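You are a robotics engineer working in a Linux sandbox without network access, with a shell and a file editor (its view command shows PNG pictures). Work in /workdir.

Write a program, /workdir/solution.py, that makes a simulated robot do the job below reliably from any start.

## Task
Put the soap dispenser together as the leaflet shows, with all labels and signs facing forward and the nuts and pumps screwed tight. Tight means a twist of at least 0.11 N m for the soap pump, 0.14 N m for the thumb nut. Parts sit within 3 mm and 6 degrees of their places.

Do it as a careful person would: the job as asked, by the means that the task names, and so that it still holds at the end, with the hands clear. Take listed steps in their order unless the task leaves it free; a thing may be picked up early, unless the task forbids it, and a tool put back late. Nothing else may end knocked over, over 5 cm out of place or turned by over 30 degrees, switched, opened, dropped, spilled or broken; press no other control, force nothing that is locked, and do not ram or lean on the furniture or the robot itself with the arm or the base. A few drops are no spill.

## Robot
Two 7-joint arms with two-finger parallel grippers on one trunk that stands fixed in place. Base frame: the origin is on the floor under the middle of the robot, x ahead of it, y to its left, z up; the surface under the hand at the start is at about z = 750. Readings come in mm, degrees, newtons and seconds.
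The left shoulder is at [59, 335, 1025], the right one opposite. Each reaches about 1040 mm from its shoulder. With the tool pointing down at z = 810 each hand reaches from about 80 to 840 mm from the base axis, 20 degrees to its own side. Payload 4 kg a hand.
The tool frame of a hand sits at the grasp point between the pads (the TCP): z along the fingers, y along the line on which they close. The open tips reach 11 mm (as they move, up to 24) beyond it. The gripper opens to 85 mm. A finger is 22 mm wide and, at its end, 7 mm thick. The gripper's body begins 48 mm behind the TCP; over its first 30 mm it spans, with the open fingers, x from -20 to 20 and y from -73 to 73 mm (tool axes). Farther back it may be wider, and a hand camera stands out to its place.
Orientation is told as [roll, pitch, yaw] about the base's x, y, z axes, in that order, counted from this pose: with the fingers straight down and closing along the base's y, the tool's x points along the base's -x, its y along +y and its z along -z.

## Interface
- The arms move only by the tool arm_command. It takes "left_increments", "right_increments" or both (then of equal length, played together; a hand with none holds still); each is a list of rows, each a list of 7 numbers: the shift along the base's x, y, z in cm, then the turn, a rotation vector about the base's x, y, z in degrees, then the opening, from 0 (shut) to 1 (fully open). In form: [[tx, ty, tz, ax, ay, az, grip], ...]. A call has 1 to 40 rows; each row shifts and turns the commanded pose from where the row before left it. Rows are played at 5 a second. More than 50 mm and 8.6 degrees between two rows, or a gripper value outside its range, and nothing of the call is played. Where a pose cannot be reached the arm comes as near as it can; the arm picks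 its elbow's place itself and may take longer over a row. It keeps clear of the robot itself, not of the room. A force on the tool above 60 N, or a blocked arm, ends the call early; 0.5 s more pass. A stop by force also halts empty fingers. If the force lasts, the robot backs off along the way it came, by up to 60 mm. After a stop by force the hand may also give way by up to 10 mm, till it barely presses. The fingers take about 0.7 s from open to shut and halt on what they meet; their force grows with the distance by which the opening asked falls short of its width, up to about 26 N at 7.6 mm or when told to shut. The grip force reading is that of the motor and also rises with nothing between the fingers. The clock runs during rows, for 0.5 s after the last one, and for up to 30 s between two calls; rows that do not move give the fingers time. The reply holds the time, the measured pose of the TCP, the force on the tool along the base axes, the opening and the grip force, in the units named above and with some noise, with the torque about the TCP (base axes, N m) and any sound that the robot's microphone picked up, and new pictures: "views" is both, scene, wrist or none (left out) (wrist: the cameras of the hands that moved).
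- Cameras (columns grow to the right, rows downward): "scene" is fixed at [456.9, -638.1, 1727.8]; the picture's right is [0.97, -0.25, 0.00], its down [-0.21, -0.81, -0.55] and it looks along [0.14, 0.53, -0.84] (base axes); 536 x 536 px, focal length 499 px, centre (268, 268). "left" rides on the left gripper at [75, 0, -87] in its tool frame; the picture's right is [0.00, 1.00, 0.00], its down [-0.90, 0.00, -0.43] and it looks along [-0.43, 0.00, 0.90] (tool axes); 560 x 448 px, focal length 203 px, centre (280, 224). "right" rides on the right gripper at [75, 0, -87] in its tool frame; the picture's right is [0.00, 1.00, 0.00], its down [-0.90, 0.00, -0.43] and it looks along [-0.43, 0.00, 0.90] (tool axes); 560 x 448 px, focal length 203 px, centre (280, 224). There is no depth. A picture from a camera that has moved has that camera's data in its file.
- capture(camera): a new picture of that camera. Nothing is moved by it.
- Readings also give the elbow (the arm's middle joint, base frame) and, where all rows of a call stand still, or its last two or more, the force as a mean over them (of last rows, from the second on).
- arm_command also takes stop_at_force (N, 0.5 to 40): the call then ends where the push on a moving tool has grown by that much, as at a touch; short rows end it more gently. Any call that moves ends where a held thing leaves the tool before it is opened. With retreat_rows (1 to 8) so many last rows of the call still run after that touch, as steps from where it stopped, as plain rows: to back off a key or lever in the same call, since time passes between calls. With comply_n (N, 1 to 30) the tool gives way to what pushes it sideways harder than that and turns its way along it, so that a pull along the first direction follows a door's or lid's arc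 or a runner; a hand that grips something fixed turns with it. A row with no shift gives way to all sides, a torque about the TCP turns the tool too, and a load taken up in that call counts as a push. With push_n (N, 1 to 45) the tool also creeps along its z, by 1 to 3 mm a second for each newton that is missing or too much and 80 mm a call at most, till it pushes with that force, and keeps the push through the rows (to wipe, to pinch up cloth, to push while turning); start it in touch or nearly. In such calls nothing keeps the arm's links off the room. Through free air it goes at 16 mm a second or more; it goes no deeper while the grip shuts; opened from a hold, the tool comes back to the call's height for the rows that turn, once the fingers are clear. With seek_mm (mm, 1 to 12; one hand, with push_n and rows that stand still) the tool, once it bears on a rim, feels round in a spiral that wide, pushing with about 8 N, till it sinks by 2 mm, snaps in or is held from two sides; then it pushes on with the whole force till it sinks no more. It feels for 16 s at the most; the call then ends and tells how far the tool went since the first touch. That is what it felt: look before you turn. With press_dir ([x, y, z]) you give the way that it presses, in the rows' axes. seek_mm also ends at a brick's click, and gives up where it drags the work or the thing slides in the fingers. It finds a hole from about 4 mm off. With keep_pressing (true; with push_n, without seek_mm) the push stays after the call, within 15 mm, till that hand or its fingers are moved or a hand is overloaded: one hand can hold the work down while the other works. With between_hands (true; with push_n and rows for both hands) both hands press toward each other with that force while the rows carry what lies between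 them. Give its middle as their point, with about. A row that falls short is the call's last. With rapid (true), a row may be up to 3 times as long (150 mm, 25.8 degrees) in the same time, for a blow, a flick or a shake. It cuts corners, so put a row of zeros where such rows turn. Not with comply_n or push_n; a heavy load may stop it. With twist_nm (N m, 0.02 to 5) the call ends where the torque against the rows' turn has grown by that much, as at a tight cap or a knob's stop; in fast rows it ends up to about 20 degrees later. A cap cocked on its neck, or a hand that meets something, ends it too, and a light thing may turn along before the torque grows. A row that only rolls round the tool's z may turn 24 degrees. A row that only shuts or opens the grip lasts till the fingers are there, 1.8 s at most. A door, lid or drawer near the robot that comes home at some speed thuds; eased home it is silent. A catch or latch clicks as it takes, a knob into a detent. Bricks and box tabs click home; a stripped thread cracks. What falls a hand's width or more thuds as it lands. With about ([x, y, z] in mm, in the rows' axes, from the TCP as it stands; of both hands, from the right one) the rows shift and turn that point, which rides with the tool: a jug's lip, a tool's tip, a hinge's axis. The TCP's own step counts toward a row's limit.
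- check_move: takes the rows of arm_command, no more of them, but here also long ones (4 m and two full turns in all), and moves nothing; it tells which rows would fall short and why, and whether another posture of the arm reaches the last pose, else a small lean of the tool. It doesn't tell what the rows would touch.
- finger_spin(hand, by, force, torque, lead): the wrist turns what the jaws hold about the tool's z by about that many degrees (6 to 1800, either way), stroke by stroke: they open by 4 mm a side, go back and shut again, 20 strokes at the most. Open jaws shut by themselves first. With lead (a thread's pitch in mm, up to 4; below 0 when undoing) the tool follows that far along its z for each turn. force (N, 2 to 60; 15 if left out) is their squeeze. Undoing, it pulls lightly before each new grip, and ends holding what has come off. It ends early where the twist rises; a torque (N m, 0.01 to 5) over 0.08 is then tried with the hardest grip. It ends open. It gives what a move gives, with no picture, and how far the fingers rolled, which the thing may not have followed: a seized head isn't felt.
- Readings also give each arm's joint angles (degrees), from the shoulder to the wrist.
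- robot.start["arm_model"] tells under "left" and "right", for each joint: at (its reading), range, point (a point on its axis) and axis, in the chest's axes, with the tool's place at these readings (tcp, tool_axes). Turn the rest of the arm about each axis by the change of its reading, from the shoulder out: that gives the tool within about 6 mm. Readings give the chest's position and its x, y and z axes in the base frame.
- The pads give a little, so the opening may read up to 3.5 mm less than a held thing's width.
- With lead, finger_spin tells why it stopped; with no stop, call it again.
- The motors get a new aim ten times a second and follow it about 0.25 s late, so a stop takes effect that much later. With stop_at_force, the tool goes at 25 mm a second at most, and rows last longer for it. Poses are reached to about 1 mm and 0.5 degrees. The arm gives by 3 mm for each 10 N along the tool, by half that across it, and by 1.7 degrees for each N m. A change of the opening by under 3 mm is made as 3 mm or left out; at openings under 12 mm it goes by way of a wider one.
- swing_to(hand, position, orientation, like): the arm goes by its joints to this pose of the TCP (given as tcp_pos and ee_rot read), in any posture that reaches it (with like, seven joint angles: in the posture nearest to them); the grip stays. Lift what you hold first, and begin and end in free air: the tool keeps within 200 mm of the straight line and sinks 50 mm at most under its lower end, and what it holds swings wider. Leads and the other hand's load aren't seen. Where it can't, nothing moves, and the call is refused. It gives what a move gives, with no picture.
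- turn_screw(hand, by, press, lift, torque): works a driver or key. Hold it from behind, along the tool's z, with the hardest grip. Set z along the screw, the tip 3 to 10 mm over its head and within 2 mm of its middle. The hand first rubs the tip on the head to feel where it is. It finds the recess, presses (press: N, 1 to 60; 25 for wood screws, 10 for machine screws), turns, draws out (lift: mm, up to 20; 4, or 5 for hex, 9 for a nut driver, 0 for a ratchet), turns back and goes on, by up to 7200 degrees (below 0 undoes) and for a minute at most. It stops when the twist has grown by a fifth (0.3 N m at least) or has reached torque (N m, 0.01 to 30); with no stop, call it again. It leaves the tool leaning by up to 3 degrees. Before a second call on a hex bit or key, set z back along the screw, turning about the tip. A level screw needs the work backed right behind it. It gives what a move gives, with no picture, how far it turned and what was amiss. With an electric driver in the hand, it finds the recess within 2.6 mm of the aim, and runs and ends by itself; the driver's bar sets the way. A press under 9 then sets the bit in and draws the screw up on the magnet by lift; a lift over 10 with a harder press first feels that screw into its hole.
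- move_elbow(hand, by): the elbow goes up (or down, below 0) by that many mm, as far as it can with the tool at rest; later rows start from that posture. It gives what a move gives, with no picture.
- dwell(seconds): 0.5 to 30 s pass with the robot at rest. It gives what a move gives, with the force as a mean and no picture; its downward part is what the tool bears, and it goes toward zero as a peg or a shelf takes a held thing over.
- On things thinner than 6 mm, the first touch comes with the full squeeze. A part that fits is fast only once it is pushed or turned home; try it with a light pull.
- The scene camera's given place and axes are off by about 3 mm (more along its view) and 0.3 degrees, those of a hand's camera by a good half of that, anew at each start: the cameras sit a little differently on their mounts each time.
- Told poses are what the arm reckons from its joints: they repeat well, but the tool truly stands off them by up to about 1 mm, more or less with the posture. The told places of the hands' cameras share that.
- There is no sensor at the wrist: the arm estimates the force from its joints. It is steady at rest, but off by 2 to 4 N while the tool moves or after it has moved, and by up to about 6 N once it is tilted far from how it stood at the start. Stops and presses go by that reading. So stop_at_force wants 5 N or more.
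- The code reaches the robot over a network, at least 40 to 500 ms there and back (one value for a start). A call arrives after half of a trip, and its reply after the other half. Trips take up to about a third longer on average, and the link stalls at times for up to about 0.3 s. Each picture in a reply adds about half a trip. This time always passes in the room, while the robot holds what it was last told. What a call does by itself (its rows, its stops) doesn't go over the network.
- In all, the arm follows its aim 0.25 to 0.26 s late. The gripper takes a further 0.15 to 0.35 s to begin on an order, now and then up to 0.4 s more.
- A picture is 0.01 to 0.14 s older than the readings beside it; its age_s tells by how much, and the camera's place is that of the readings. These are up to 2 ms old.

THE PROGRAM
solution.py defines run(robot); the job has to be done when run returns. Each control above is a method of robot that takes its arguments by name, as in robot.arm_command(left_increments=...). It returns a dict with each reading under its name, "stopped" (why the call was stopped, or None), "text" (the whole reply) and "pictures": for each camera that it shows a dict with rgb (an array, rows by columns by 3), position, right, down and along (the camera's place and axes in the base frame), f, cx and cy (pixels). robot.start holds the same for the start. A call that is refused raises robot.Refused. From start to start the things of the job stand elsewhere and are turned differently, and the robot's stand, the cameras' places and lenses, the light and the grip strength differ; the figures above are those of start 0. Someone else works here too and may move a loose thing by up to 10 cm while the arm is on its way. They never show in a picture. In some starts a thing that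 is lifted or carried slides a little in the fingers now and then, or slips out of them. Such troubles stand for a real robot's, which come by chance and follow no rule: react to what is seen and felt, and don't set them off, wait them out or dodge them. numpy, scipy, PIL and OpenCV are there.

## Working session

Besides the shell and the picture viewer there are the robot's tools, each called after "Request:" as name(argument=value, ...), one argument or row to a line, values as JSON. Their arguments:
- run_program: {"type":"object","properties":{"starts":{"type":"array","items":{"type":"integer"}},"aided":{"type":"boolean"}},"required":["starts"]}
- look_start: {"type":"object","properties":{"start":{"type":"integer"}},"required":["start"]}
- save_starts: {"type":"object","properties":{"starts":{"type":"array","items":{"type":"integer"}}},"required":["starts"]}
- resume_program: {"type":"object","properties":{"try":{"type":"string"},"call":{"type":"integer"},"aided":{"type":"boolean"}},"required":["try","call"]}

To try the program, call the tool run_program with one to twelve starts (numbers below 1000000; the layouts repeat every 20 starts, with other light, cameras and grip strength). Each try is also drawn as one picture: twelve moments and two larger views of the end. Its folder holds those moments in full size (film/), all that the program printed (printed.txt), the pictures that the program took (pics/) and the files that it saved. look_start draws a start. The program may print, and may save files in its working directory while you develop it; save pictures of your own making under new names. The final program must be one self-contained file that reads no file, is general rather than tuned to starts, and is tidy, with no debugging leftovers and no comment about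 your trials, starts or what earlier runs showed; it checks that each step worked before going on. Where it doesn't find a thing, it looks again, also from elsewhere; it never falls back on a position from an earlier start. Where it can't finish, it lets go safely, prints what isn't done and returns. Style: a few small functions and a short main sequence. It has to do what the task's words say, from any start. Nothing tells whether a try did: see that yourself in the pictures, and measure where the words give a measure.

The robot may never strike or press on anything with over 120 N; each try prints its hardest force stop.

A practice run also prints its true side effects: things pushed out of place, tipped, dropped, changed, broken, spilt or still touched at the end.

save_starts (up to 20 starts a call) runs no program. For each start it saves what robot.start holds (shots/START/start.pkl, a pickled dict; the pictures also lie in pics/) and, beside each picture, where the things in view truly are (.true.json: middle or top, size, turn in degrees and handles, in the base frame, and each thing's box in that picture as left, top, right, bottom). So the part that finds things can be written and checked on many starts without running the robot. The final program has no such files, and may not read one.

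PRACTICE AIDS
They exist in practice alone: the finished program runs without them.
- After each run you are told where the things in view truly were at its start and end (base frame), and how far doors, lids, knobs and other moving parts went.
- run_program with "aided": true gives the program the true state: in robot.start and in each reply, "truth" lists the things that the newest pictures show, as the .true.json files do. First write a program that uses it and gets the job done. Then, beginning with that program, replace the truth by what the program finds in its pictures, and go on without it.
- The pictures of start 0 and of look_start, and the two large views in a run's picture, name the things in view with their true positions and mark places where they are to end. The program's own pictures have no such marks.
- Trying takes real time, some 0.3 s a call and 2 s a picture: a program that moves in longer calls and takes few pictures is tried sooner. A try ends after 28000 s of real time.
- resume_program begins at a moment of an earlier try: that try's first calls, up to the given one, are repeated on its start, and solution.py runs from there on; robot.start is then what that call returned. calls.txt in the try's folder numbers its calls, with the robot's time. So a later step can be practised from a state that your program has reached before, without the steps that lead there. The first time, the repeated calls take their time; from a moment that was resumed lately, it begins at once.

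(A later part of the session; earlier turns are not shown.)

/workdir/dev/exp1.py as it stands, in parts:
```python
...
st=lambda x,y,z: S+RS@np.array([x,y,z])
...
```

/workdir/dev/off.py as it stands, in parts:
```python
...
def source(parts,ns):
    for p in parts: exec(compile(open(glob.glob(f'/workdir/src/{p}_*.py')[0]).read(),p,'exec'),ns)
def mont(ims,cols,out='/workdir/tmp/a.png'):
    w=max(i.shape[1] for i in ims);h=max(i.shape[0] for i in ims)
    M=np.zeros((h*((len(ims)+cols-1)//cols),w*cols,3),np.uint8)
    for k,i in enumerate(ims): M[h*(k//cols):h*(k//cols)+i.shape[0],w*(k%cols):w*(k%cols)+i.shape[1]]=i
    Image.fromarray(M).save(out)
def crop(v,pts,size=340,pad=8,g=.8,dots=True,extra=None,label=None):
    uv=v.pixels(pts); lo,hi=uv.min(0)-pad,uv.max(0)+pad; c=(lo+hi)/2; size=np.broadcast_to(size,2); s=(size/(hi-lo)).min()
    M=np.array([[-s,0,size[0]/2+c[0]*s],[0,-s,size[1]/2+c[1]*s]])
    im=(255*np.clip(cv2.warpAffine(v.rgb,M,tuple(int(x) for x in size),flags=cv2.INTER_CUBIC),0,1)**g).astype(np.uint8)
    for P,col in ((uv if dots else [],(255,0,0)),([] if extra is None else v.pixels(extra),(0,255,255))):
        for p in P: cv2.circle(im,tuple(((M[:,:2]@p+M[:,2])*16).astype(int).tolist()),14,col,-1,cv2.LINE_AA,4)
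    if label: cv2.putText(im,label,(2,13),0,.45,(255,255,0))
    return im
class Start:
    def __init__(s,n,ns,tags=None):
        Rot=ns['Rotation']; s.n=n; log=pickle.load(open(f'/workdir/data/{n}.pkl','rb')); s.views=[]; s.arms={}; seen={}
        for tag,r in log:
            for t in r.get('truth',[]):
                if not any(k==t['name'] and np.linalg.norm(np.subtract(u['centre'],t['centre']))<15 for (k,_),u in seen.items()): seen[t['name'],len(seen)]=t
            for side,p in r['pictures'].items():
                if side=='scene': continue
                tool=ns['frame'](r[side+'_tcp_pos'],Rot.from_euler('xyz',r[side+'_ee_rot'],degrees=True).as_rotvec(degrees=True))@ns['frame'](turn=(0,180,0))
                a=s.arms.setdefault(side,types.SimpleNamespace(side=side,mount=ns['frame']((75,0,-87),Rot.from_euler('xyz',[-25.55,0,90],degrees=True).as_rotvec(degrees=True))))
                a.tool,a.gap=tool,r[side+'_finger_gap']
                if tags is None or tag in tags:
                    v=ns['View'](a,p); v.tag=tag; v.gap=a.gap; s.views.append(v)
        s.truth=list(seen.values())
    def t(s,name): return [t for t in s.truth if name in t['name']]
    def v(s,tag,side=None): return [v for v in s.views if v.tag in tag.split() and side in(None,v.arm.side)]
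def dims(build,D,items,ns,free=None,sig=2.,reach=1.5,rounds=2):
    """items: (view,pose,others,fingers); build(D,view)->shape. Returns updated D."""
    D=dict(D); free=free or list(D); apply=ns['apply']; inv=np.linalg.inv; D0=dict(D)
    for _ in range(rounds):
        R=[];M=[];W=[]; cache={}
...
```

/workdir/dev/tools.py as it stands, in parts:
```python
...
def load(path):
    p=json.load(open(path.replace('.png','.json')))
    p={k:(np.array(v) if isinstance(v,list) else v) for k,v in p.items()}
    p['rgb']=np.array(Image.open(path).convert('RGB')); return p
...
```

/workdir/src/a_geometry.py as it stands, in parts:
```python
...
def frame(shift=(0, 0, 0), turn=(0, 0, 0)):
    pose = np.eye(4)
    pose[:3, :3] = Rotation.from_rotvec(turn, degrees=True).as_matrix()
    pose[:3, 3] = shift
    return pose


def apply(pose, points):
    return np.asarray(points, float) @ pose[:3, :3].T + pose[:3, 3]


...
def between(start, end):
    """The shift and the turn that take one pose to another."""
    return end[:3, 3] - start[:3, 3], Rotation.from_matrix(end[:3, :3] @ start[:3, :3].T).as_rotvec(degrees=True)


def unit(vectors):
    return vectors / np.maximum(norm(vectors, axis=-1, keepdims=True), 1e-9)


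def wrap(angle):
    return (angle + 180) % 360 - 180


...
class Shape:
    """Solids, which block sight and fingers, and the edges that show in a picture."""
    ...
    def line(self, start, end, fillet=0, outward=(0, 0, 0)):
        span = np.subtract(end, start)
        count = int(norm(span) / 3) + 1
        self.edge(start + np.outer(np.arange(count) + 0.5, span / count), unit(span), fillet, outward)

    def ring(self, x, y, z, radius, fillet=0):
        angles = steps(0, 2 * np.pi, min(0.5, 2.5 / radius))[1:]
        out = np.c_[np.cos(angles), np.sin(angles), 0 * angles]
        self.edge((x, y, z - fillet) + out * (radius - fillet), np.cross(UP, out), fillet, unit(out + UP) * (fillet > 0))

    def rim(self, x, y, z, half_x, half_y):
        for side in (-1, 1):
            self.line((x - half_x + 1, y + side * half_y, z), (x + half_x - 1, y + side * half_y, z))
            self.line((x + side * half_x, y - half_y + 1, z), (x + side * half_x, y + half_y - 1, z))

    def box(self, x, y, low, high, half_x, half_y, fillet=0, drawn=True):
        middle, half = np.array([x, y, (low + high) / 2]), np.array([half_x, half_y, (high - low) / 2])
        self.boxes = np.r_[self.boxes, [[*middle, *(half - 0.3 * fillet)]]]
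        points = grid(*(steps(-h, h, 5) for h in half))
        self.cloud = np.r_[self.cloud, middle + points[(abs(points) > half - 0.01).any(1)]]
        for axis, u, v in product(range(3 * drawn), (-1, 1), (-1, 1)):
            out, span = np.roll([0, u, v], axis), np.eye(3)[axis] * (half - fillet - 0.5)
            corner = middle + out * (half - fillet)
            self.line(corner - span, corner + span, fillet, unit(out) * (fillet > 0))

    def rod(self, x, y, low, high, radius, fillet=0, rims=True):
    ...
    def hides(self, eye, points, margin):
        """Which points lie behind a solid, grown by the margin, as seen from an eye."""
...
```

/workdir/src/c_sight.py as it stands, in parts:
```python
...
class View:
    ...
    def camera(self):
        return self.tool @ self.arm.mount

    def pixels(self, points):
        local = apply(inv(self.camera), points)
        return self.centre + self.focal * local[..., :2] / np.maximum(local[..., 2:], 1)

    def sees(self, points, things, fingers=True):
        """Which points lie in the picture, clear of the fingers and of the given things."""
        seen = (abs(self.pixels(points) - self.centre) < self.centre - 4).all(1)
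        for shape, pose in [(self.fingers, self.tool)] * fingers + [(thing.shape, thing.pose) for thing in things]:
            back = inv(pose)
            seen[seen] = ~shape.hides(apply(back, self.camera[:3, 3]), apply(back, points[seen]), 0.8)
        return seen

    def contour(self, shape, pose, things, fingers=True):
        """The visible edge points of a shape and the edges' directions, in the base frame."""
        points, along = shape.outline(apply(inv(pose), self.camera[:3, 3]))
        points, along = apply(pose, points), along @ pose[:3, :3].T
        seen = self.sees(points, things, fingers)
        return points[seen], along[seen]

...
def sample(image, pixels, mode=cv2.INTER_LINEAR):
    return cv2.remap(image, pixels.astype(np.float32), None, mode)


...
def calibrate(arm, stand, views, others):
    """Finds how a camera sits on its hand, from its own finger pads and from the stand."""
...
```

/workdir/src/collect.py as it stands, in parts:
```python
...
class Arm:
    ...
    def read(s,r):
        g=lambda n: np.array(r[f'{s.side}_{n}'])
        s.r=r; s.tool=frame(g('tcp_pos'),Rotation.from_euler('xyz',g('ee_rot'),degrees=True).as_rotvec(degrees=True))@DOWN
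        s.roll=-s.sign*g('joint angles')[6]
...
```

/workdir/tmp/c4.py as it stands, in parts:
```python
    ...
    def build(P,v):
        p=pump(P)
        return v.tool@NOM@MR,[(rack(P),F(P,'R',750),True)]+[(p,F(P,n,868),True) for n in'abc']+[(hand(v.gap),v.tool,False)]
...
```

View /workdir/tmp/a.png

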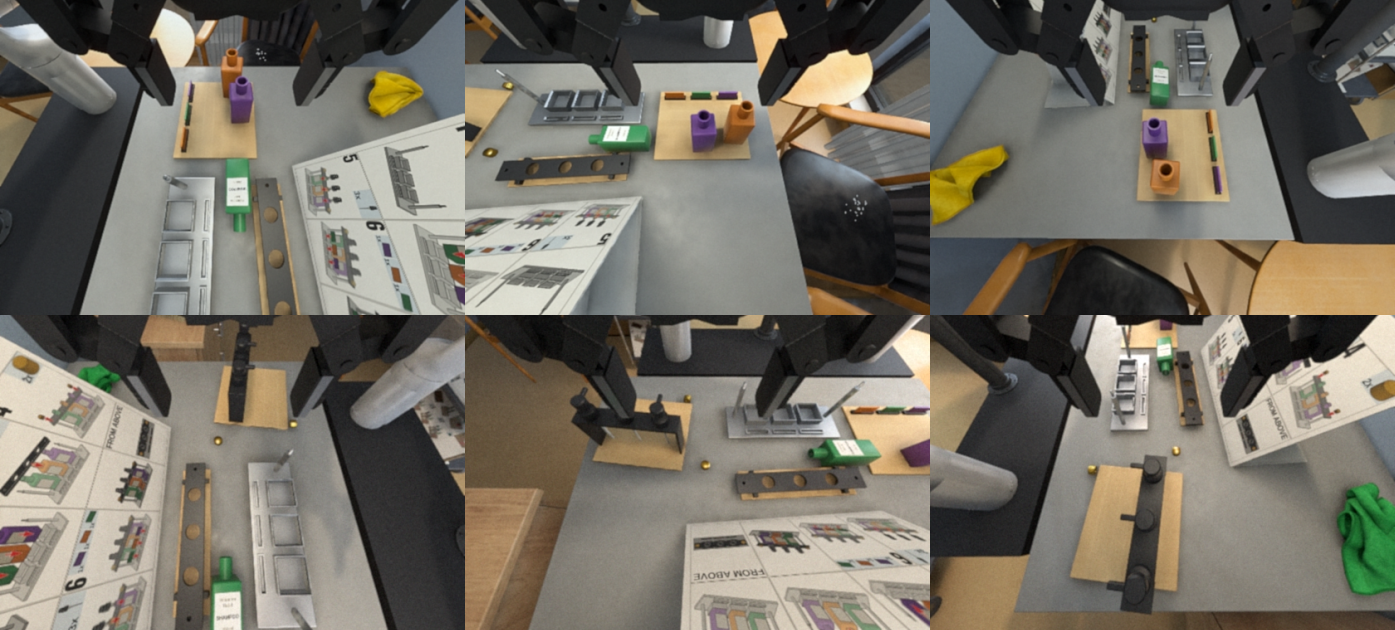

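```bash
cd /workdir; cat > tmp/t2.py <<'E'
import sys; sys.path.insert(0,'dev')
from off import *
ns=globals(); source('ac',ns)
def hand_shape(g): return None
for n in range(20,40):
    s=Start(n,ns,[])
    def rel(b,t):
        P=frame((*b['centre'][:2],750),(0,0,b['yaw'])); p=apply(inv(P),t['centre']); return f"({p[0]:.0f},{p[1]:.0f},{p[2]:.0f} y{wrap(t['yaw']-b['yaw']):.0f}"+(f" t{t['tilt']}" if t['tilt'] else '')+')'
    b=s.t('refill board')[0]; r=s.t('pump board')[0]; st=s.t('stand')[0]; pl=s.t('lock plate')[0]; lf=s.t('leaflet')[0]
    print(n,'stand',st['centre'][:2],st['yaw'],'plate',pl['centre'],pl['yaw'],rel(s.t('plate rest')[0],pl),'leaf',lf['centre'][:2],lf['yaw'],'board',b['centre'][:2],b['yaw'],'rack',r['centre'][:2],r['yaw'])
    print('    signs',*[rel(b,t) for t in s.t('sign')],'bottles',*[rel(b,t) for t in s.t(' refill')],'\n    pumps',*[rel(r,t) for t in s.t('soap pump')],'nuts',*[rel(r,t) for t in s.t('nut')])
E
python3 tmp/t2.py
```

```text
20 stand [540.0, -50.0] -131.0 plate [720.0, -95.0, 774.0] -90.0 (0,0,24 y0) leaf [920.0, -139.0] -82.0 board [605.0, 220.0] -90.0 rack [608.0, -389.0] -90.0
    signs (-0,-75,22 y0) (72,-75,22 y0) (-72,-75,22 y0) bottles (69,0,75 y-87) (-78,40,75 y-5) (0,60,75 y3) 
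    pumps (-70,32,92 y0) (0,32,92 y0) (70,31,92 y0) nuts (126,92,11 y116 t86) (-65,-33,15 y-113)
21 stand [470.0, -117.0] 92.0 plate [600.0, -83.0, 774.0] -83.0 (-0,0,24 y0) leaf [808.0, -133.0] -95.0 board [502.0, 208.0] -89.0 rack [501.0, -409.0] -99.0
    signs (-0,-75,22 y0) (72,-75,22 y0) (-72,-75,22 y0) bottles (79,30,75 y6) (-78,40,75 y-5) (0,60,75 y3) 
    pumps (-70,31,92 y0) (-0,32,92 y0) (70,32,92 y0) nuts (85,-72,15 y-131) (101,98,15 y159)
22 stand [407.0, -11.0] -103.0 plate [549.0, -5.0, 774.0] -96.0 (0,0,24 y0) leaf [769.0, -12.0] -74.0 board [455.0, 320.0] -90.0 rack [474.0, -320.0] -92.0
    signs (-0,-75,22 y0) (72,-75,22 y0) (-72,-75,22 y0) bottles (106,29,75 y-173) (-78,40,75 y-5) (45,178,24 y72 t90) 
    pumps (-70,32,92 y0) (-0,32,92 y0) (70,32,92 y0) nuts (74,-167,7 y50) (-56,89,15 y-64)
23 stand [377.0, -69.0] -123.0 plate [565.0, -89.0, 774.0] -87.0 (0,0,24 y0) leaf [755.0, -184.0] -98.0 board [455.0, 220.0] -90.0 rack [470.0, -372.0] -96.0
    signs (-0,-75,22 y0) (72,-75,22 y0) (-72,-75,22 y0) bottles (21,-20,75 y164) (-78,40,75 y-5) (0,60,75 y3) 
    pumps (-70,31,92 y0) (-0,31,92 y0) (70,32,92 y0) nuts (108,-90,15 y-46) (34,-121,7 y-23)
24 stand [430.0, 54.0] -112.0 plate [634.0, 59.0, 774.0] -90.0 (0,0,24 y0) leaf [805.0, 30.0] -97.0 board [505.0, 370.0] -90.0 rack [426.0, -231.0] -90.0
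    signs (0,-75,22 y0) (72,-75,22 y0) (-72,-75,22 y0) bottles (204,55,29 y-87 t90) (-78,40,75 y-5) (0,60,75 y3) 
    pumps (-70,33,92 y0) (0,32,92 y0) (70,31,92 y0) nuts (139,30,7 y166) (138,-18,7 y90)
25 stand [449.0, -38.0] -81.0 plate [616.0, -19.0, 774.0] -80.0 (0,0,24 y0) leaf [810.0, -139.0] -85.0 board [505.0, 270.0] -90.0 rack [504.0, -380.0] -82.0
    signs (0,-75,22 y0) (72,-75,22 y0) (-72,-75,22 y0) bottles (108,-31,75 y171) (-78,40,75 y-5) (0,60,75 y3) 
    pumps (-70,32,92 y0) (-0,32,92 y0) (70,33,92 y0) nuts (83,-76,15 y119) (-141,16,7 y-37)
26 stand [427.0, -35.0] -135.0 plate [628.0, -22.0, 774.0] -92.0 (1,0,24 y0) leaf [813.0, -55.0] -87.0 board [505.0, 320.0] -90.0 rack [500.0, -308.0] -89.0
    signs (0,-75,22 y0) (72,-75,22 y0) (-72,-75,22 y0) bottles (192,38,24 y-92 t90) (-78,40,75 y-5) (0,60,75 y3) 
    pumps (-70,31,92 y0) (-0,32,92 y0) (70,32,92 y0) nuts (25,114,7 y116) (-44,132,7 y127)
27 stand [406.0, -62.0] 96.0 plate [520.0, -45.0, 774.0] -90.0 (0,0,24 y0) leaf [714.0, -118.0] -80.0 board [405.0, 270.0] -90.0 rack [450.0, -369.0] -80.0
    signs (-0,-75,22 y0) (72,-75,22 y0) (-72,-75,22 y0) bottles (100,66,75 y-79) (-78,40,75 y-5) (0,60,75 y3) 
    pumps (-70,32,92 y0) (1,32,92 y0) (70,32,92 y0) nuts (-17,-44,15 y-143) (93,-53,15 y-124)
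28 stand [453.0, -29.0] 100.0 plate [605.0, -13.0, 774.0] -77.0 (0,0,24 y0) leaf [821.0, -84.0] -81.0 board [505.0, 270.0] -90.0 rack [518.0, -356.0] -103.0
    signs (0,-75,22 y0) (72,-75,22 y0) (-72,-75,22 y0) bottles (77,80,75 y-140) (-78,40,75 y-5) (0,60,75 y3) 
    pumps (-70,32,92 y0) (1,32,92 y0) (71,32,92 y0) nuts (-44,-83,15 y97) (88,-91,15 y106)
29 stand [488.0, -113.0] 61.0 plate [660.0, -141.0, 774.0] -90.0 (0,0,24 y0) leaf [846.0, -217.0] -87.0 board [555.0, 170.0] -90.0 rack [585.0, -423.0] -95.0
    signs (0,-75,22 y0) (72,-75,22 y0) (-72,-75,22 y0) bottles (-8,-14,75 y-153) (38,162,67 y177) (0,60,75 y3) 
    pumps (-71,31,92 y0) (-1,32,92 y0) (69,32,92 y0) nuts (-71,-145,7 y105) (3,-135,7 y42)
30 stand [388.0, -97.0] -89.0 plate [539.0, -58.0, 774.0] -91.0 (-0,0,24 y0) leaf [751.0, -161.0] -90.0 board [455.0, 220.0] -90.0 rack [455.0, -405.0] -90.0
    signs (-0,-75,22 y0) (72,-75,22 y0) (-72,-75,22 y0) bottles (88,-8,75 y-74) (-78,40,75 y-5) (0,60,75 y3) 
    pumps (-70,32,92 y0) (0,32,92 y0) (70,32,92 y0) nuts (-120,55,12 y-91 t27) (-124,-98,11 y-83 t86)
31 stand [330.0, -76.0] -138.0 plate [520.0, -95.0, 774.0] -90.0 (0,0,24 y0) leaf [721.0, -155.0] -77.0 board [405.0, 220.0] -90.0 rack [431.0, -383.0] -103.0
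    signs (0,-75,22 y0) (72,-75,22 y0) (-72,-75,22 y0) bottles (5,-13,75 y158) (-78,40,75 y-5) (0,60,75 y3) 
    pumps (-70,31,92 y0) (-0,32,92 y0) (70,33,92 y0) nuts (-48,-170,7 y-12) (-63,-23,15 y10)
32 stand [360.0, -35.0] 91.0 plate [526.0, -33.0, 774.0] -87.0 (0,0,24 y0) leaf [696.0, -65.0] -86.0 board [405.0, 270.0] -90.0 rack [388.0, -395.0] -96.0
    signs (-0,-75,22 y0) (72,-75,22 y0) (-72,-75,22 y0) bottles (194,56,28 y-89 t90) (-78,40,75 y-5) (0,60,75 y3) 
    pumps (-70,32,92 y0) (-0,32,92 y0) (70,31,92 y0) nuts (-95,-114,11 y2 t86) (-164,80,7 y-36)
33 stand [558.0, -24.0] -88.0 plate [702.0, -46.0, 774.0] -81.0 (-0,0,24 y0) leaf [874.0, -40.0] -90.0 board [555.0, 320.0] -90.0 rack [566.0, -332.0] -99.0
    signs (0,-75,22 y0) (72,-75,22 y0) (-72,-75,22 y0) bottles (64,-13,75 y89) (-78,40,75 y-5) (0,60,75 y3) 
    pumps (-70,32,92 y0) (-0,32,92 y0) (70,31,92 y0) nuts (0,99,15 y144) (-103,-94,15 y-94)
34 stand [494.0, -58.0] -51.0 plate [682.0, -92.0, 774.0] -90.0 (0,0,24 y0) leaf [860.0, -121.0] -82.0 board [555.0, 220.0] -90.0 rack [575.0, -396.0] -90.0
    signs (0,-75,22 y0) (72,-75,22 y0) (-72,-75,22 y0) bottles (10,-10,75 y9) (-78,40,75 y-5) (0,60,75 y3) 
    pumps (-70,33,92 y0) (0,32,92 y0) (70,32,92 y0) nuts (129,-90,7 y-29) (-87,-66,15 y-73)
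35 stand [386.0, -96.0] 105.0 plate [557.0, -78.0, 774.0] -88.0 (0,0,24 y0) leaf [766.0, -131.0] -86.0 board [454.0, 204.0] -90.0 rack [489.0, -394.0] -91.0
    signs (-1,-75,22 y0) (71,-75,22 y0) (-73,-75,22 y0) bottles (78,30,75 y6) (-78,40,75 y-5) (0,60,75 y3) 
    pumps (-71,32,92 y0) (-1,32,92 y0) (69,32,92 y0) nuts (92,-77,15 y-130) (129,3,7 y-97)
36 stand [529.0, -120.0] -78.0 plate [664.0, -110.0, 774.0] -93.0 (0,0,24 y0) leaf [843.0, -100.0] -87.0 board [555.0, 220.0] -90.0 rack [558.0, -425.0] -99.0
    signs (0,-75,22 y0) (72,-75,22 y0) (-72,-75,22 y0) bottles (95,91,75 y108) (-78,40,75 y-5) (0,60,75 y3) 
    pumps (-70,31,92 y0) (-0,32,92 y0) (70,32,92 y0) nuts (50,87,15 y7) (5,-69,15 y-76)
37 stand [333.0, -16.0] -61.0 plate [501.0, -7.0, 774.0] -90.0 (0,0,24 y0) leaf [712.0, -18.0] -93.0 board [405.0, 320.0] -90.0 rack [385.0, -315.0] -101.0
    signs (-0,-75,22 y0) (72,-75,22 y0) (-72,-75,22 y0) bottles (83,65,75 y6) (-78,40,75 y-5) (0,60,75 y3) 
    pumps (-70,32,92 y0) (-0,33,92 y0) (69,32,92 y0) nuts (-63,-89,15 y-88) (79,147,7 y-136)
38 stand [441.0, 35.0] -118.0 plate [612.0, 63.0, 774.0] -90.0 (0,0,24 y0) leaf [806.0, -19.0] -95.0 board [505.0, 370.0] -90.0 rack [491.0, -285.0] -102.0
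    signs (0,-75,22 y0) (72,-75,22 y0) (-72,-75,22 y0) bottles (81,-15,75 y-160) (-78,40,75 y-5) (0,60,75 y3) 
    pumps (-70,32,92 y0) (0,33,92 y0) (70,32,92 y0) nuts (96,-67,15 y155) (-28,98,15 y100)
39 stand [469.0, -6.0] -88.0 plate [597.0, -8.0, 774.0] -82.0 (0,0,24 y0) leaf [820.0, -76.0] -106.0 board [505.0, 320.0] -90.0 rack [489.0, -342.0] -103.0
    signs (0,-75,22 y0) (72,-75,22 y0) (-72,-75,22 y0) bottles (77,99,75 y143) (-78,40,75 y-5) (0,60,75 y3) 
    pumps (-70,32,92 y0) (-0,32,92 y0) (71,32,92 y0) nuts (-64,87,15 y2) (-69,-25,15 y120)
```

```bash
cd /workdir; cat > src/b_shapes.py <<'E'
# ---------------------------------------------------------------- the things (origin below, front along -y)

STAND, BOTTLE, PLATE, NUT, PUMP, SIGN, BOARD, RACK, REST, LEAFLET = (Shape() for _ in range(10))


def draw_things():
    STAND.box(0, 0, 0, 12, 144.3, 49.5, 1.3)
    BOTTLE.box(0, 0, 0, 105, 24, 24, 4)
    BOTTLE.rod(0, 0, 105, 135, 12)
    BOTTLE.ring(0, 0, 135, 9.5)
    PLATE.box(0, 0, 0, 8, 140, 22)
    NUT.rod(0, 0, 0, 12, 11, 1)
    PUMP.rod(0, 0, 0, 18, 16, 1)
    PUMP.rod(0, 0, 18, 28, 4.5, rims=False)
    PUMP.rod(0, 0, 28, 46, 12, 1)
    PUMP.box(0, -22, 37, 43, 3.3, 10)
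    PUMP.rod(0, 0, -98, 0, 2.5, rims=False)
    SIGN.box(0, 0, 0, 28, 26, 2)
    BOARD.box(0, 0, 0, 8, 114.3, 99.3, 1)
    RACK.box(0, 0, 0, 8, 109.3, 99.3, 1)
    RACK.box(0, 39.5, 111, 118, 104, 20)
    REST.box(0, 0, 0, 8, 130, 32, 1)
    for k in (-1, 0, 1):
        STAND.socket(70 * k, 16, 12, 34, 24.6, 24.6, 2)
        STAND.socket(70 * k, -35, 12, 20, 26.6, 2.6, 1.5)
        BOARD.socket(72 * k, -75, 8, 16, 26.6, 2.6, 1.5)
        PLATE.ring(70 * k, 0, 8, 13.5)
    for k in (-1, 1):
        STAND.rod(125 * k, 16, 12, 118, 6)
        STAND.rod(125 * k, 16, 118, 135, 3)
        PLATE.ring(125 * k, 0, 8, 3.6)
        RACK.box(101.5 * k, 39.5, 8, 111, 2.5, 20)


draw_things()


def finger_tip(gap):
    """How far the finger tips reach beyond the tool's origin."""
    return np.sqrt(57.5 ** 2 - (gap / 2 - 5.7) ** 2) - 33


@lru_cache(maxsize=None)
def hand_shape(gap):
    """The gripper as its camera sees it, with the edges of the pads."""
    hand, tip = Shape(), finger_tip(gap)
    hand.box(0, 0, -112, -48, 22, 45, drawn=False)
    for k in (-1, 1):
        y = k * gap / 2
        hand.box(0, y + 3.7 * k, tip - 37.2, tip - 0.5, 10.5, 3.3, drawn=False)
        hand.box(0, y + 10.5 * k, tip - 46, tip - 7, 9, 4, drawn=False)
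        hand.box(0, y + 17 * k, tip - 68, tip - 40, 15, 15, drawn=False)
        hand.box(0, y / 2 + 33 * k, tip - 96, tip - 48, 21, gap / 8 + 22, drawn=False)
        hand.line((-7, y, tip + 0.1), (7, y, tip + 0.1))
        hand.line((11, y + 2 * k, tip - 37.5), (11, y + 5.5 * k, tip - 37.5))
        for x, out in ((-11, 0), (11, 1.45), (11, 6.5)):
            hand.line((x, y + out * k, tip - 32), (x, y + out * k, tip - 4))
    return hand
E
python3 - <<'E'
s=open('/workdir/src/a_geometry.py').read()
old=s[s.index("    def rim(self"):s.index("    def box(self")]
new='''    def socket(self, x, y, low, high, half_x, half_y, chamfer):
        """Four walls round an opening with a lead-in."""
        for z, out in ((low, 0), (high - 1.5 * chamfer, 0), (high, chamfer), (high, 3.5), (low, 3.5)):
            for k, u, v in ((k, half_x + out, half_y + out) for k in (-1, 1)):
                self.line((x - u + 1, y + k * v, z), (x + u - 1, y + k * v, z))
                self.line((x + k * u, y - v + 1, z), (x + k * u, y + v - 1, z))
        for k in (-1, 1):
            self.box(x + k * (half_x + 2.3), y, low - 2, high, 1.2, half_y + 3.5, drawn=False)
            self.box(x, y + k * (half_y + 2.3), low - 2, high, half_x + 3.5, 1.2, drawn=False)

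'''
open('/workdir/src/a_geometry.py','w').write(s.replace(old,new))
s=open('/workdir/dev/off.py').read()
s=s.replace("[-25.55,0,90]","[-25.45,0,90]")
s=s.replace("        s.truth=list(seen.values())\n","""        s.truth=list(seen.values())
        try:
            M=pickle.load(open('/workdir/tmp/mounts.pkl','rb'))[n]; s.cal={h:m[0] for h,m in M.items()}; s.stand={h:m[1] for h,m in M.items()}
            if cal:
                for h,a in s.arms.items(): a.mount=s.cal[h]
        except FileNotFoundError: pass
""").replace("def __init__(s,n,ns,tags=None):","def __init__(s,n,ns,tags=None,cal=True):")
open('/workdir/dev/off.py','w').write(s)
E
cat > tmp/k6.py <<'E'
import sys,os; sys.path.insert(0,'dev')
from off import *
ns=globals(); source('abc',ns)
M={};E=[]
for n in range(20,40):
    s=Start(n,ns,['calib'],cal=False); t=s.t('stand')[0]; p0=frame((*t['centre'][:2],750),(0,0,t['yaw'])); M[n]={}
    for h,a in s.arms.items():
        m0=a.mount; st=types.SimpleNamespace(pose=p0,shape=STAND); calibrate(a,st,s.v('calib',h),[]); M[n][h]=a.mount,st.pose
        E.append([*np.concatenate(between(p0,st.pose))[[0,1,2,5]],*np.concatenate(between(np.eye(4),inv(m0)@a.mount))])
E=np.array(E); print('mean',E.mean(0),'\nsd  ',E.std(0),'L-R sd',(E[::2]-E[1::2])[:,:4].std(0),'\nL',E[::2].mean(0),'\nR',E[1::2].mean(0))
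pickle.dump(M,open('tmp/mounts.pkl','wb'))
E
time python3 tmp/k6.py
cat > tmp/k7.py <<'E'
import sys,os; sys.path.insert(0,'dev')
from off import *
ns=globals(); source('abc',ns)
ims=[]
for n in (25,31):
    s=Start(n,ns)
    tp=lambda t,z:frame((*t['centre'][:2],z),(0,0,t['yaw']))
    for name,sh,z,tag in(('plate rest',REST,750,'plate'),('pump board',RACK,750,'pump'),('refill board',BOARD,750,'sign')):
        P=tp(s.t(name)[0],z); v=s.v(tag)[0]
        ims.append(crop(v,v.contour(sh,P,[])[0],(690,460)))
mont(ims[:3]+[ims[4]],2)
E
python3 tmp/k7.py
```

```text
mean [-0.42  0.32 -0.95 -0.01 -0.04  0.34 -0.07  0.03  0.01  0.01] 
sd   [0.99 0.71 0.56 0.34 0.73 1.   1.98 0.11 0.1  0.07] L-R sd [0.69 0.79 0.58 0.14] 
L [-0.45  0.33 -0.93 -0.02  0.08  0.31  0.43  0.02  0.02  0.01] 
R [-0.39  0.31 -0.97  0.01 -0.16  0.36 -0.56  0.05 -0.    0.01]
real	0m17.415s
user	0m17.253s
sys	0m0.186s
```

View /workdir/tmp/a.png

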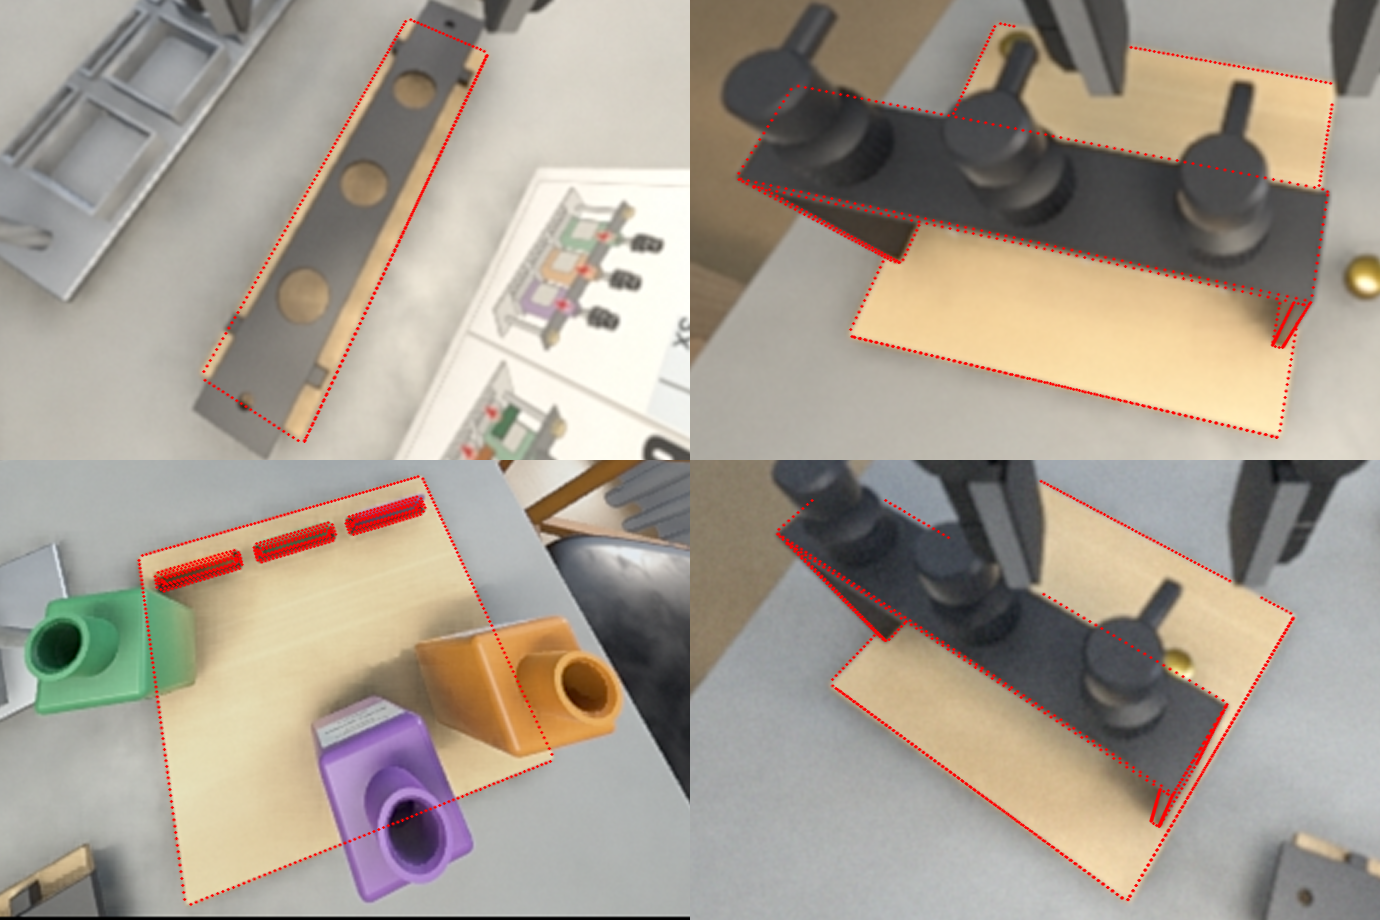

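```bash
cd /workdir; cat > tmp/k8.py <<'E'
import sys,os; sys.path.insert(0,'dev')
from off import *
ns=globals(); source('abc',ns)
S=[Start(n,ns,['bottle','sign','plate','pump','nut','calib']) for n in range(20,40,1)]
tp=lambda t,z:frame((*t['centre'][:2],z),(0,0,t['yaw']))
O=lambda sh,p:types.SimpleNamespace(shape=sh,pose=p)
def go(build,D,inst,free=None,sway=(2,2,.7,.02,.02,1),show=None):
    for it in range(3):
        sh=build(D); items=[]; E=[]
        for V,p,oth in inst:
            q,share=fit(sh,p,V,oth,sway,reaches=(3,2,1.5,1.5)); items+=[(v,q,oth,True) for v in V]; E.append([*np.concatenate(between(p,q))[[0,1,2,5]],share])
        E=np.array(E); D=dims(build,D,items,ns,rounds=2,free=free)
    print('   mean',E.mean(0),'sd',E.std(0),'min share',E[:,-1].min().round(2)); sh=build(D)
    return [crop(v,apply(q,sh.cloud) if show is None else apply(q,show),(345,300),dots=False,extra=v.contour(sh,q,oth)[0]) for v,q,oth,_ in items[1::len(items)//4][:4]]
ims=[]
def nut(P,v=None):
    s=Shape(); s.rod(0,0,0,P['h'],P['r'],P['f']); return s
inst=[]
for s in S:
    for t in s.t('nut'):
        if t['tilt']==0:
            V=[v for v in s.v('nut') if norm(v.tool[:2,3]-t['centre'][:2])<12]
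            if V: inst.append((V,tp(t,t['foot_top_z'][0]-1),[O(RACK,tp(s.t('pump board')[0],750))]))
ims+=go(nut,dict(h=13,r=11,f=2),inst,sway=(2,2,.1,.02,.02,.01))
def pump(P,v=None):
    s=Shape(); s.rod(0,0,0,P['ch'],P['cr'],P['cf']); s.rod(0,0,P['ch'],P['hl'],4.5,rims=False); s.rod(0,0,P['hl'],P['hh'],P['hr'],P['hf']); s.box(0,-(P['sl']+12)/2,P['s0'],P['s1'],P['sw'],(P['sl']-12)/2); return s
inst=[]
for s in S:
    R=fit(RACK,tp(s.t('pump board')[0],750),s.v('pump'),[],(2,2,.7,.02,.02,1))[0]
    for k in(-1,0,1): inst.append((s.v('pump'),R@frame((70*k,39.5,118)),[O(RACK,R)]))
ims+=go(pump,dict(ch=18,cr=16,cf=1,hl=28,hh=46,hr=12,hf=1,sl=32,s0=37,s1=43,sw=3.3),inst,sway=(.7,.7,.1,.02,.02,1))
def sign(P,v=None):
    s=Shape(); s.box(0,0,0,P['h'],P['x'],P['y']); return s
def board(P,v=None):
    s=Shape(); s.box(0,0,0,8,P['x'],P['y'],P['f'])
    for k in(-1,0,1): s.socket(72*k,P['sy'],8,P['h'],P['sx'],P['sw'],P['c'])
    return s
inst=[];inst2=[]
for s in S:
    B=tp(s.t('refill board')[0],750); oth=[O(BOTTLE,tp(t,758)) for t in s.t(' refill') if not t['tilt']]
    B=fit(BOARD,B,s.v('sign'),oth,(2,2,.7,.02,.02,1))[0]; sg=[O(SIGN,B@frame((72*k,-75,8))) for k in(-1,0,1)]
    inst+=[(s.v('sign'),g.pose,oth+[O(BOARD,B)]) for g in sg]; inst2.append((s.v('sign'),B,oth+sg))
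ims+=go(sign,dict(h=28,x=26,y=2),inst,sway=(.7,.7,.1,.02,.02,1))
ims+=go(board,dict(x=114.3,y=99.3,f=1,sy=-75,h=16,sx=26.6,sw=2.6,c=1.5),inst2,show=[(-32,-85,8),(32,-65,36),(32,-85,8),(-32,-65,36)])
mont(ims,4)
def bottle(P,v=None):
    s=Shape(); s.box(0,0,0,P['h'],P['x'],P['x'],P['f']); s.rod(0,0,P['h'],P['t'],P['r']); s.ring(0,0,P['t'],P['i']); return s
inst=[]
for s in S:
    B=[O(BOTTLE,tp(t,t['foot_top_z'][0])) for t in s.t(' refill') if not t['tilt']]
    inst+=[(s.v('bottle'),b.pose,[o for o in B if o is not b]) for b in B]
go(bottle,dict(h=105,x=24,f=4,t=135,r=12,i=9.5),inst)
def plate(P,v=None):
    s=Shape(); s.box(0,0,0,8,P['x'],P['y'])
    for k in(-1,0,1): s.ring(70*k,0,8,P['r'])
    for k in(-1,1): s.ring(P['q']*k,0,8,P['s'])
    return s
go(plate,dict(x=140,y=22,r=13.5,q=125,s=3.6),[(s.v('plate'),tp(s.t('lock plate')[0],770),[]) for s in S])
def rack(P,v=None):
    s=Shape(); s.box(0,0,0,8,P['x'],P['y'],1); s.box(0,P['by'],P['b0'],P['b1'],P['bx'],P['bw'])
    for k in(-1,1): s.box(k*(P['l0']+P['l1'])/2,P['by'],8,P['b0'],(P['l1']-P['l0'])/2,P['lw'])
    return s
go(rack,dict(x=109.3,y=99.3,by=39.5,b0=111,b1=118,bx=104,bw=20,l0=99,l1=104,lw=20),[(s.v('pump nut'),tp(s.t('pump board')[0],750),[O(PUMP,tp(s.t('pump board')[0],750)@frame((70*k,39.5,118))) for k in(-1,0,1)]) for s in S[::2]])
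E
time python3 tmp/k8.py
```

```text
h=13.12 r=11.11 f=1.95 | med 0.165 2278
h=13.27 r=11.12 f=1.86 | med 0.161 2278
h=13.39 r=11.11 f=1.79 | med 0.157 2274
   mean [-0.09  0.47  0.    0.    0.81] sd [0.61 0.51 0.   0.   0.05] min share 0.65
ch=18.11 cr=16.18 cf=1.06 hl=28.04 hh=45.85 hr=12.00 hf=0.68 sl=30.97 s0=38.26 s1=43.31 sw=3.76 | med 0.399 4110
ch=18.05 cr=16.36 cf=1.24 hl=28.13 hh=45.76 hr=12.00 hf=0.41 sl=30.90 s0=38.74 s1=43.24 sw=3.91 | med 0.363 4112
ch=18.03 cr=16.46 cf=1.41 hl=28.19 hh=45.71 hr=12.00 hf=0.24 sl=30.86 s0=38.91 s1=43.30 sw=3.94 | med 0.364 4116
   mean [-0.04 -0.18  0.    0.21  0.6 ] sd [0.27 0.16 0.   0.26 0.14] min share 0.0
h=27.80 x=25.78 y=1.96 | med 0.141 3561
h=27.66 x=25.69 y=1.96 | med 0.145 3570
h=27.55 x=25.67 y=1.96 | med 0.141 3573
   mean [ 0.12 -0.11 -0.   -0.08  0.78] sd [0.2  0.18 0.   0.15 0.07] min share 0.54
x=114.34 y=99.23 f=0.97 sy=-75.07 h=11.23 sx=26.73 sw=2.71 c=-1.59 | med 0.135 8958
x=114.39 y=99.26 f=1.14 sy=-75.10 h=9.44 sx=26.79 sw=2.73 c=-1.79 | med 0.085 7668
x=114.43 y=99.29 f=1.33 sy=-75.11 h=8.98 sx=26.78 sw=2.74 c=-1.96 | med 0.08 7708
   mean [0.05 0.01 0.03 0.   0.94] sd [0.11 0.04 0.12 0.02 0.03] min share 0.86
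h=104.86 x=23.78 f=4.00 t=135.05 r=11.95 i=9.76 | med 0.165 28559
h=104.90 x=23.88 f=4.07 t=135.00 r=11.95 i=9.76 | med 0.193 28543
h=104.89 x=23.91 f=4.09 t=134.99 r=11.95 i=9.77 | med 0.164 28607
   mean [-0.15  0.25 -0.08 -0.03  0.83] sd [0.44 0.55 0.38 0.27 0.04] min share 0.68
x=139.93 y=22.05 r=13.53 q=124.77 s=3.87 | med 0.172 8559
x=139.89 y=22.06 r=13.55 q=124.72 s=3.89 | med 0.17 8619
x=139.86 y=22.05 r=13.55 q=124.69 s=3.90 | med 0.17 8618
   mean [-0.01 -0.02  0.   -0.11  0.87] sd [0.6  0.6  0.36 0.27 0.03] min share 0.79
x=109.39 y=99.25 by=39.68 b0=110.36 b1=117.86 bx=104.69 bw=19.88 l0=99.21 l1=104.40 lw=19.90 | med 0.311 26187
x=109.54 y=99.24 by=39.80 b0=110.15 b1=117.80 bx=104.79 bw=19.86 l0=99.35 l1=104.65 lw=19.80 | med 0.263 26241
x=109.60 y=99.24 by=39.89 b0=110.11 b1=117.77 bx=104.83 bw=19.86 l0=99.40 l1=104.76 lw=19.77 | med 0.247 26246
   mean [-0.03  0.3  -0.12 -0.14  0.78] sd [0.45 0.49 0.32 0.28 0.04] min share 0.71
real	0m20.580s
user	0m18.757s
sys	0m1.824s
```

View /workdir/tmp/a.png

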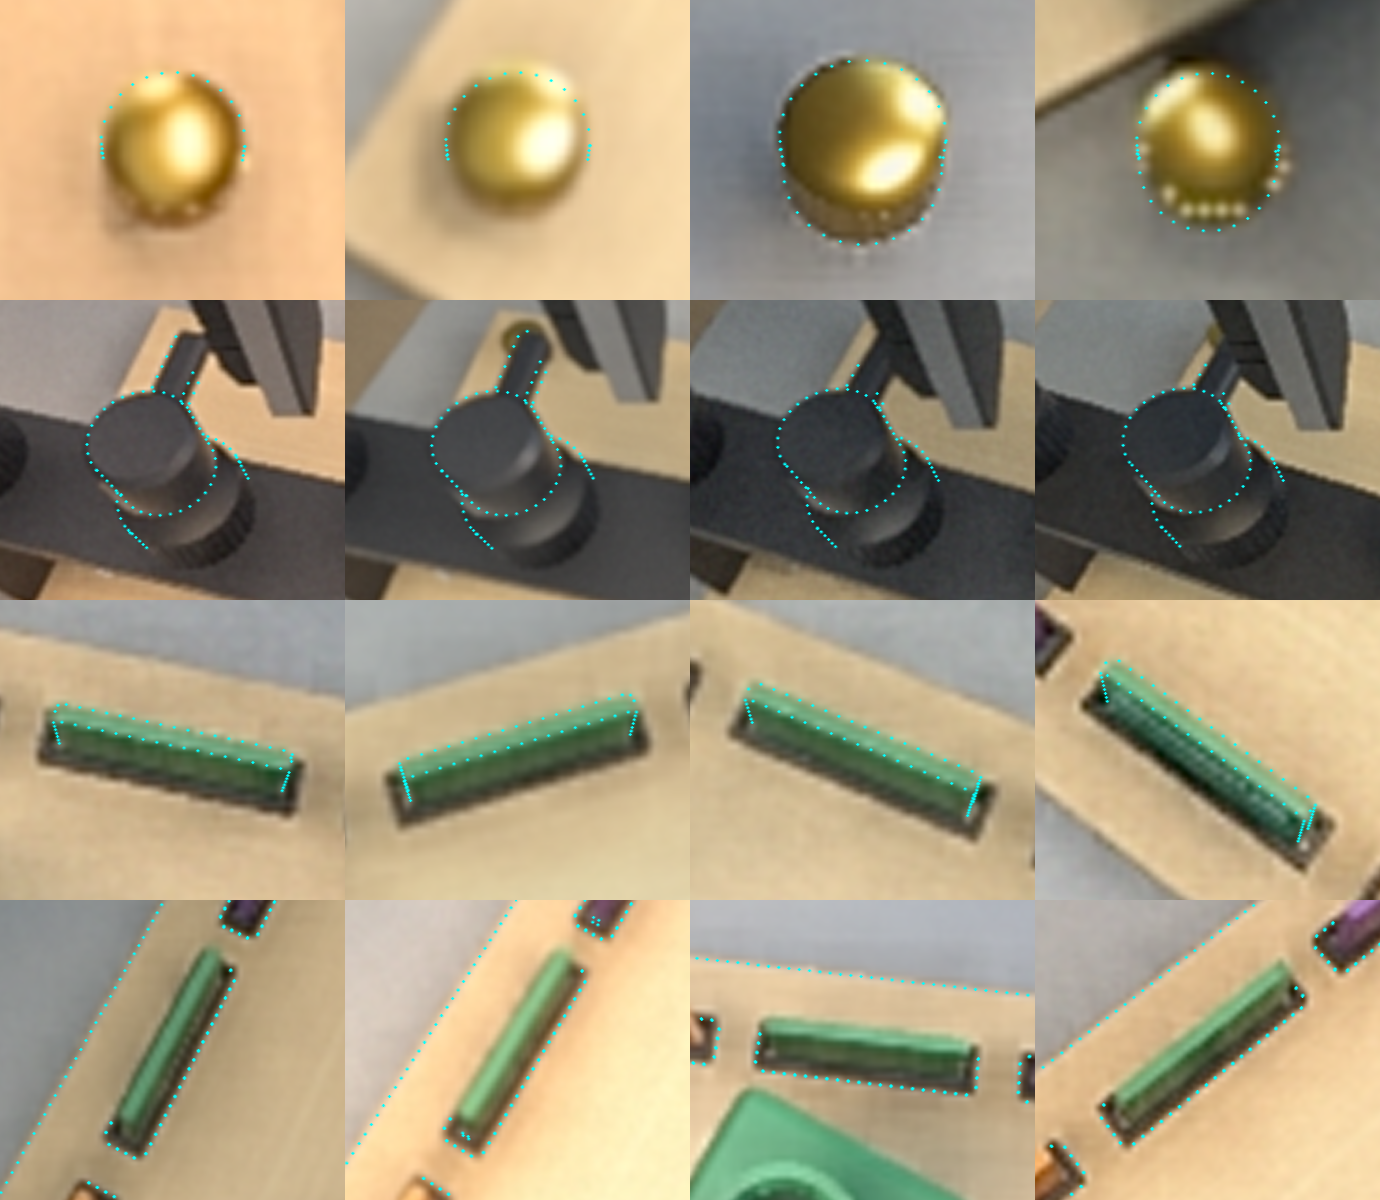

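```bash
cd /workdir; python3 - <<'E'
s=open('src/c_sight.py').read()
s=s.replace("""        seen = (abs(self.pixels(points) - self.centre) < self.centre - 4).all(1)
        for shape, pose in [(self.fingers, self.tool)] * fingers + [(thing.shape, thing.pose) for thing in things]:
            back = inv(pose)
            seen[seen] = ~shape.hides(apply(back, self.camera[:3, 3]), apply(back, points[seen]), 0.8)
        return seen
""","""        seen, eye = (abs(self.pixels(points) - self.centre) < self.centre - 4).all(1), self.camera[:3, 3]
        points = points + 2.5 * unit(eye - points)
        for shape, pose in [(self.fingers, self.tool)] * fingers + [(thing.shape, thing.pose) for thing in things]:
            back = inv(pose)
            seen[seen] = ~shape.hides(apply(back, eye), apply(back, points[seen]), 0.8)
        return seen
""")
open('src/c_sight.py','w').write(s)
s=open('src/b_shapes.py').read()
s=s.replace("BOTTLE.ring(0, 0, 135, 9.5)","BOTTLE.ring(0, 0, 135, 9.8)").replace("NUT.rod(0, 0, 0, 12, 11, 1)","NUT.rod(0, 0, 0, 13.4, 11.1, 2)")
s=s.replace("PUMP.rod(0, 0, 0, 18, 16, 1)","PUMP.rod(0, 0, 0, 18, 16.2, 1.3)").replace("PUMP.rod(0, 0, 28, 46, 12, 1)","PUMP.rod(0, 0, 28, 45.8, 12, 0.5)").replace("PUMP.box(0, -22, 37, 43, 3.3, 10)","PUMP.box(0, -21.5, 38, 43.3, 3.8, 9.5)")
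s=s.replace("SIGN.box(0, 0, 0, 28, 26, 2)","SIGN.box(0, 0, 0, 27.8, 25.8, 2)").replace("RACK.box(0, 39.5, 111, 118, 104, 20)","RACK.box(0, 40, 110, 118, 105, 20)").replace("RACK.box(101.5 * k, 39.5, 8, 111, 2.5, 20)","RACK.box(102.3 * k, 40, 8, 110, 2.7, 20)").replace("PLATE.ring(125 * k, 0, 8, 3.6)","PLATE.ring(125 * k, 0, 8, 3.8)")
open('src/b_shapes.py','w').write(s)
E
cat > tmp/k9.py <<'E'
import sys,os; sys.path.insert(0,'dev')
from off import *
ns=globals(); source('abc',ns)
S=[Start(n,ns,['survey','calib','plate']) for n in range(20,40)]
tp=lambda t,z:frame((*t['centre'][:2],z),(0,0,t['yaw']))
def leaf(P,v=None):
    s=Shape(); x=P['x']; a,b=(P['y0'],P['z0']),(P['y1'],P['z1'])
    s.line((-x,*a),(x,*a)); s.line((-x,*b),(x,*b))
    for k in(-1,1): s.line((k*x,*a),(k*x,*b))
    return s
D=dict(x=210,y0=-96,z0=2,y1=38,z1=265)
items=[(v,tp(s.t('leaflet')[0],750),[],True) for s in S for v in s.views]
for r in (6,5,3,2): D=dims(leaf,D,items,ns,reach=r,sig=30)
sh=leaf(D); ims=[]
for s in S[:1]+S[12:13]:
    P=tp(s.t('leaflet')[0],750)
    for v in s.v('survey')[1:6:2]:
        ims.append(crop(v,apply(P,[(x,y,z) for x in(-210,210) for y,z in((-96,0),(96,0),(40,265))]),(460,400),dots=False,extra=np.r_[v.contour(sh,P,[])[0],apply(P,[(x,96,0) for x in range(-210,211,10)])]))
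mont(ims,3)
ims=[]
for s in S:
    P=tp(s.t('leaflet')[0],750); u,w=np.meshgrid(np.linspace(-210,210,345),np.linspace(1,0,244))
    pts=apply(P,np.c_[u.ravel(),D['y0']+(D['y1']-D['y0'])*w.ravel(),265*w.ravel()])
    v=max(s.views,key=lambda v:v.sees(pts[::50],[]).sum()*(abs(unit(v.camera[:3,3]-pts.mean(0))@P[:3,:3]@(0,-.89,.45))))
    ims.append((255*sample(v.rgb,v.pixels(pts).reshape(244,345,2))).astype(np.uint8))
mont(ims,4,'tmp/b.png')
E
time python3 tmp/k9.py
```

```text
x=210.22 y0=-96.24 z0=5.10 y1=49.73 z1=258.32 | med 0.436 29963
x=210.22 y0=-96.24 z0=5.11 y1=49.76 z1=258.31 | med 0.434 29969
x=210.18 y0=-96.25 z0=5.11 y1=49.72 z1=258.32 | med 0.431 29969
x=210.15 y0=-96.27 z0=5.13 y1=49.69 z1=258.33 | med 0.428 29970
real	0m6.888s
user	0m6.218s
sys	0m1.526s
```

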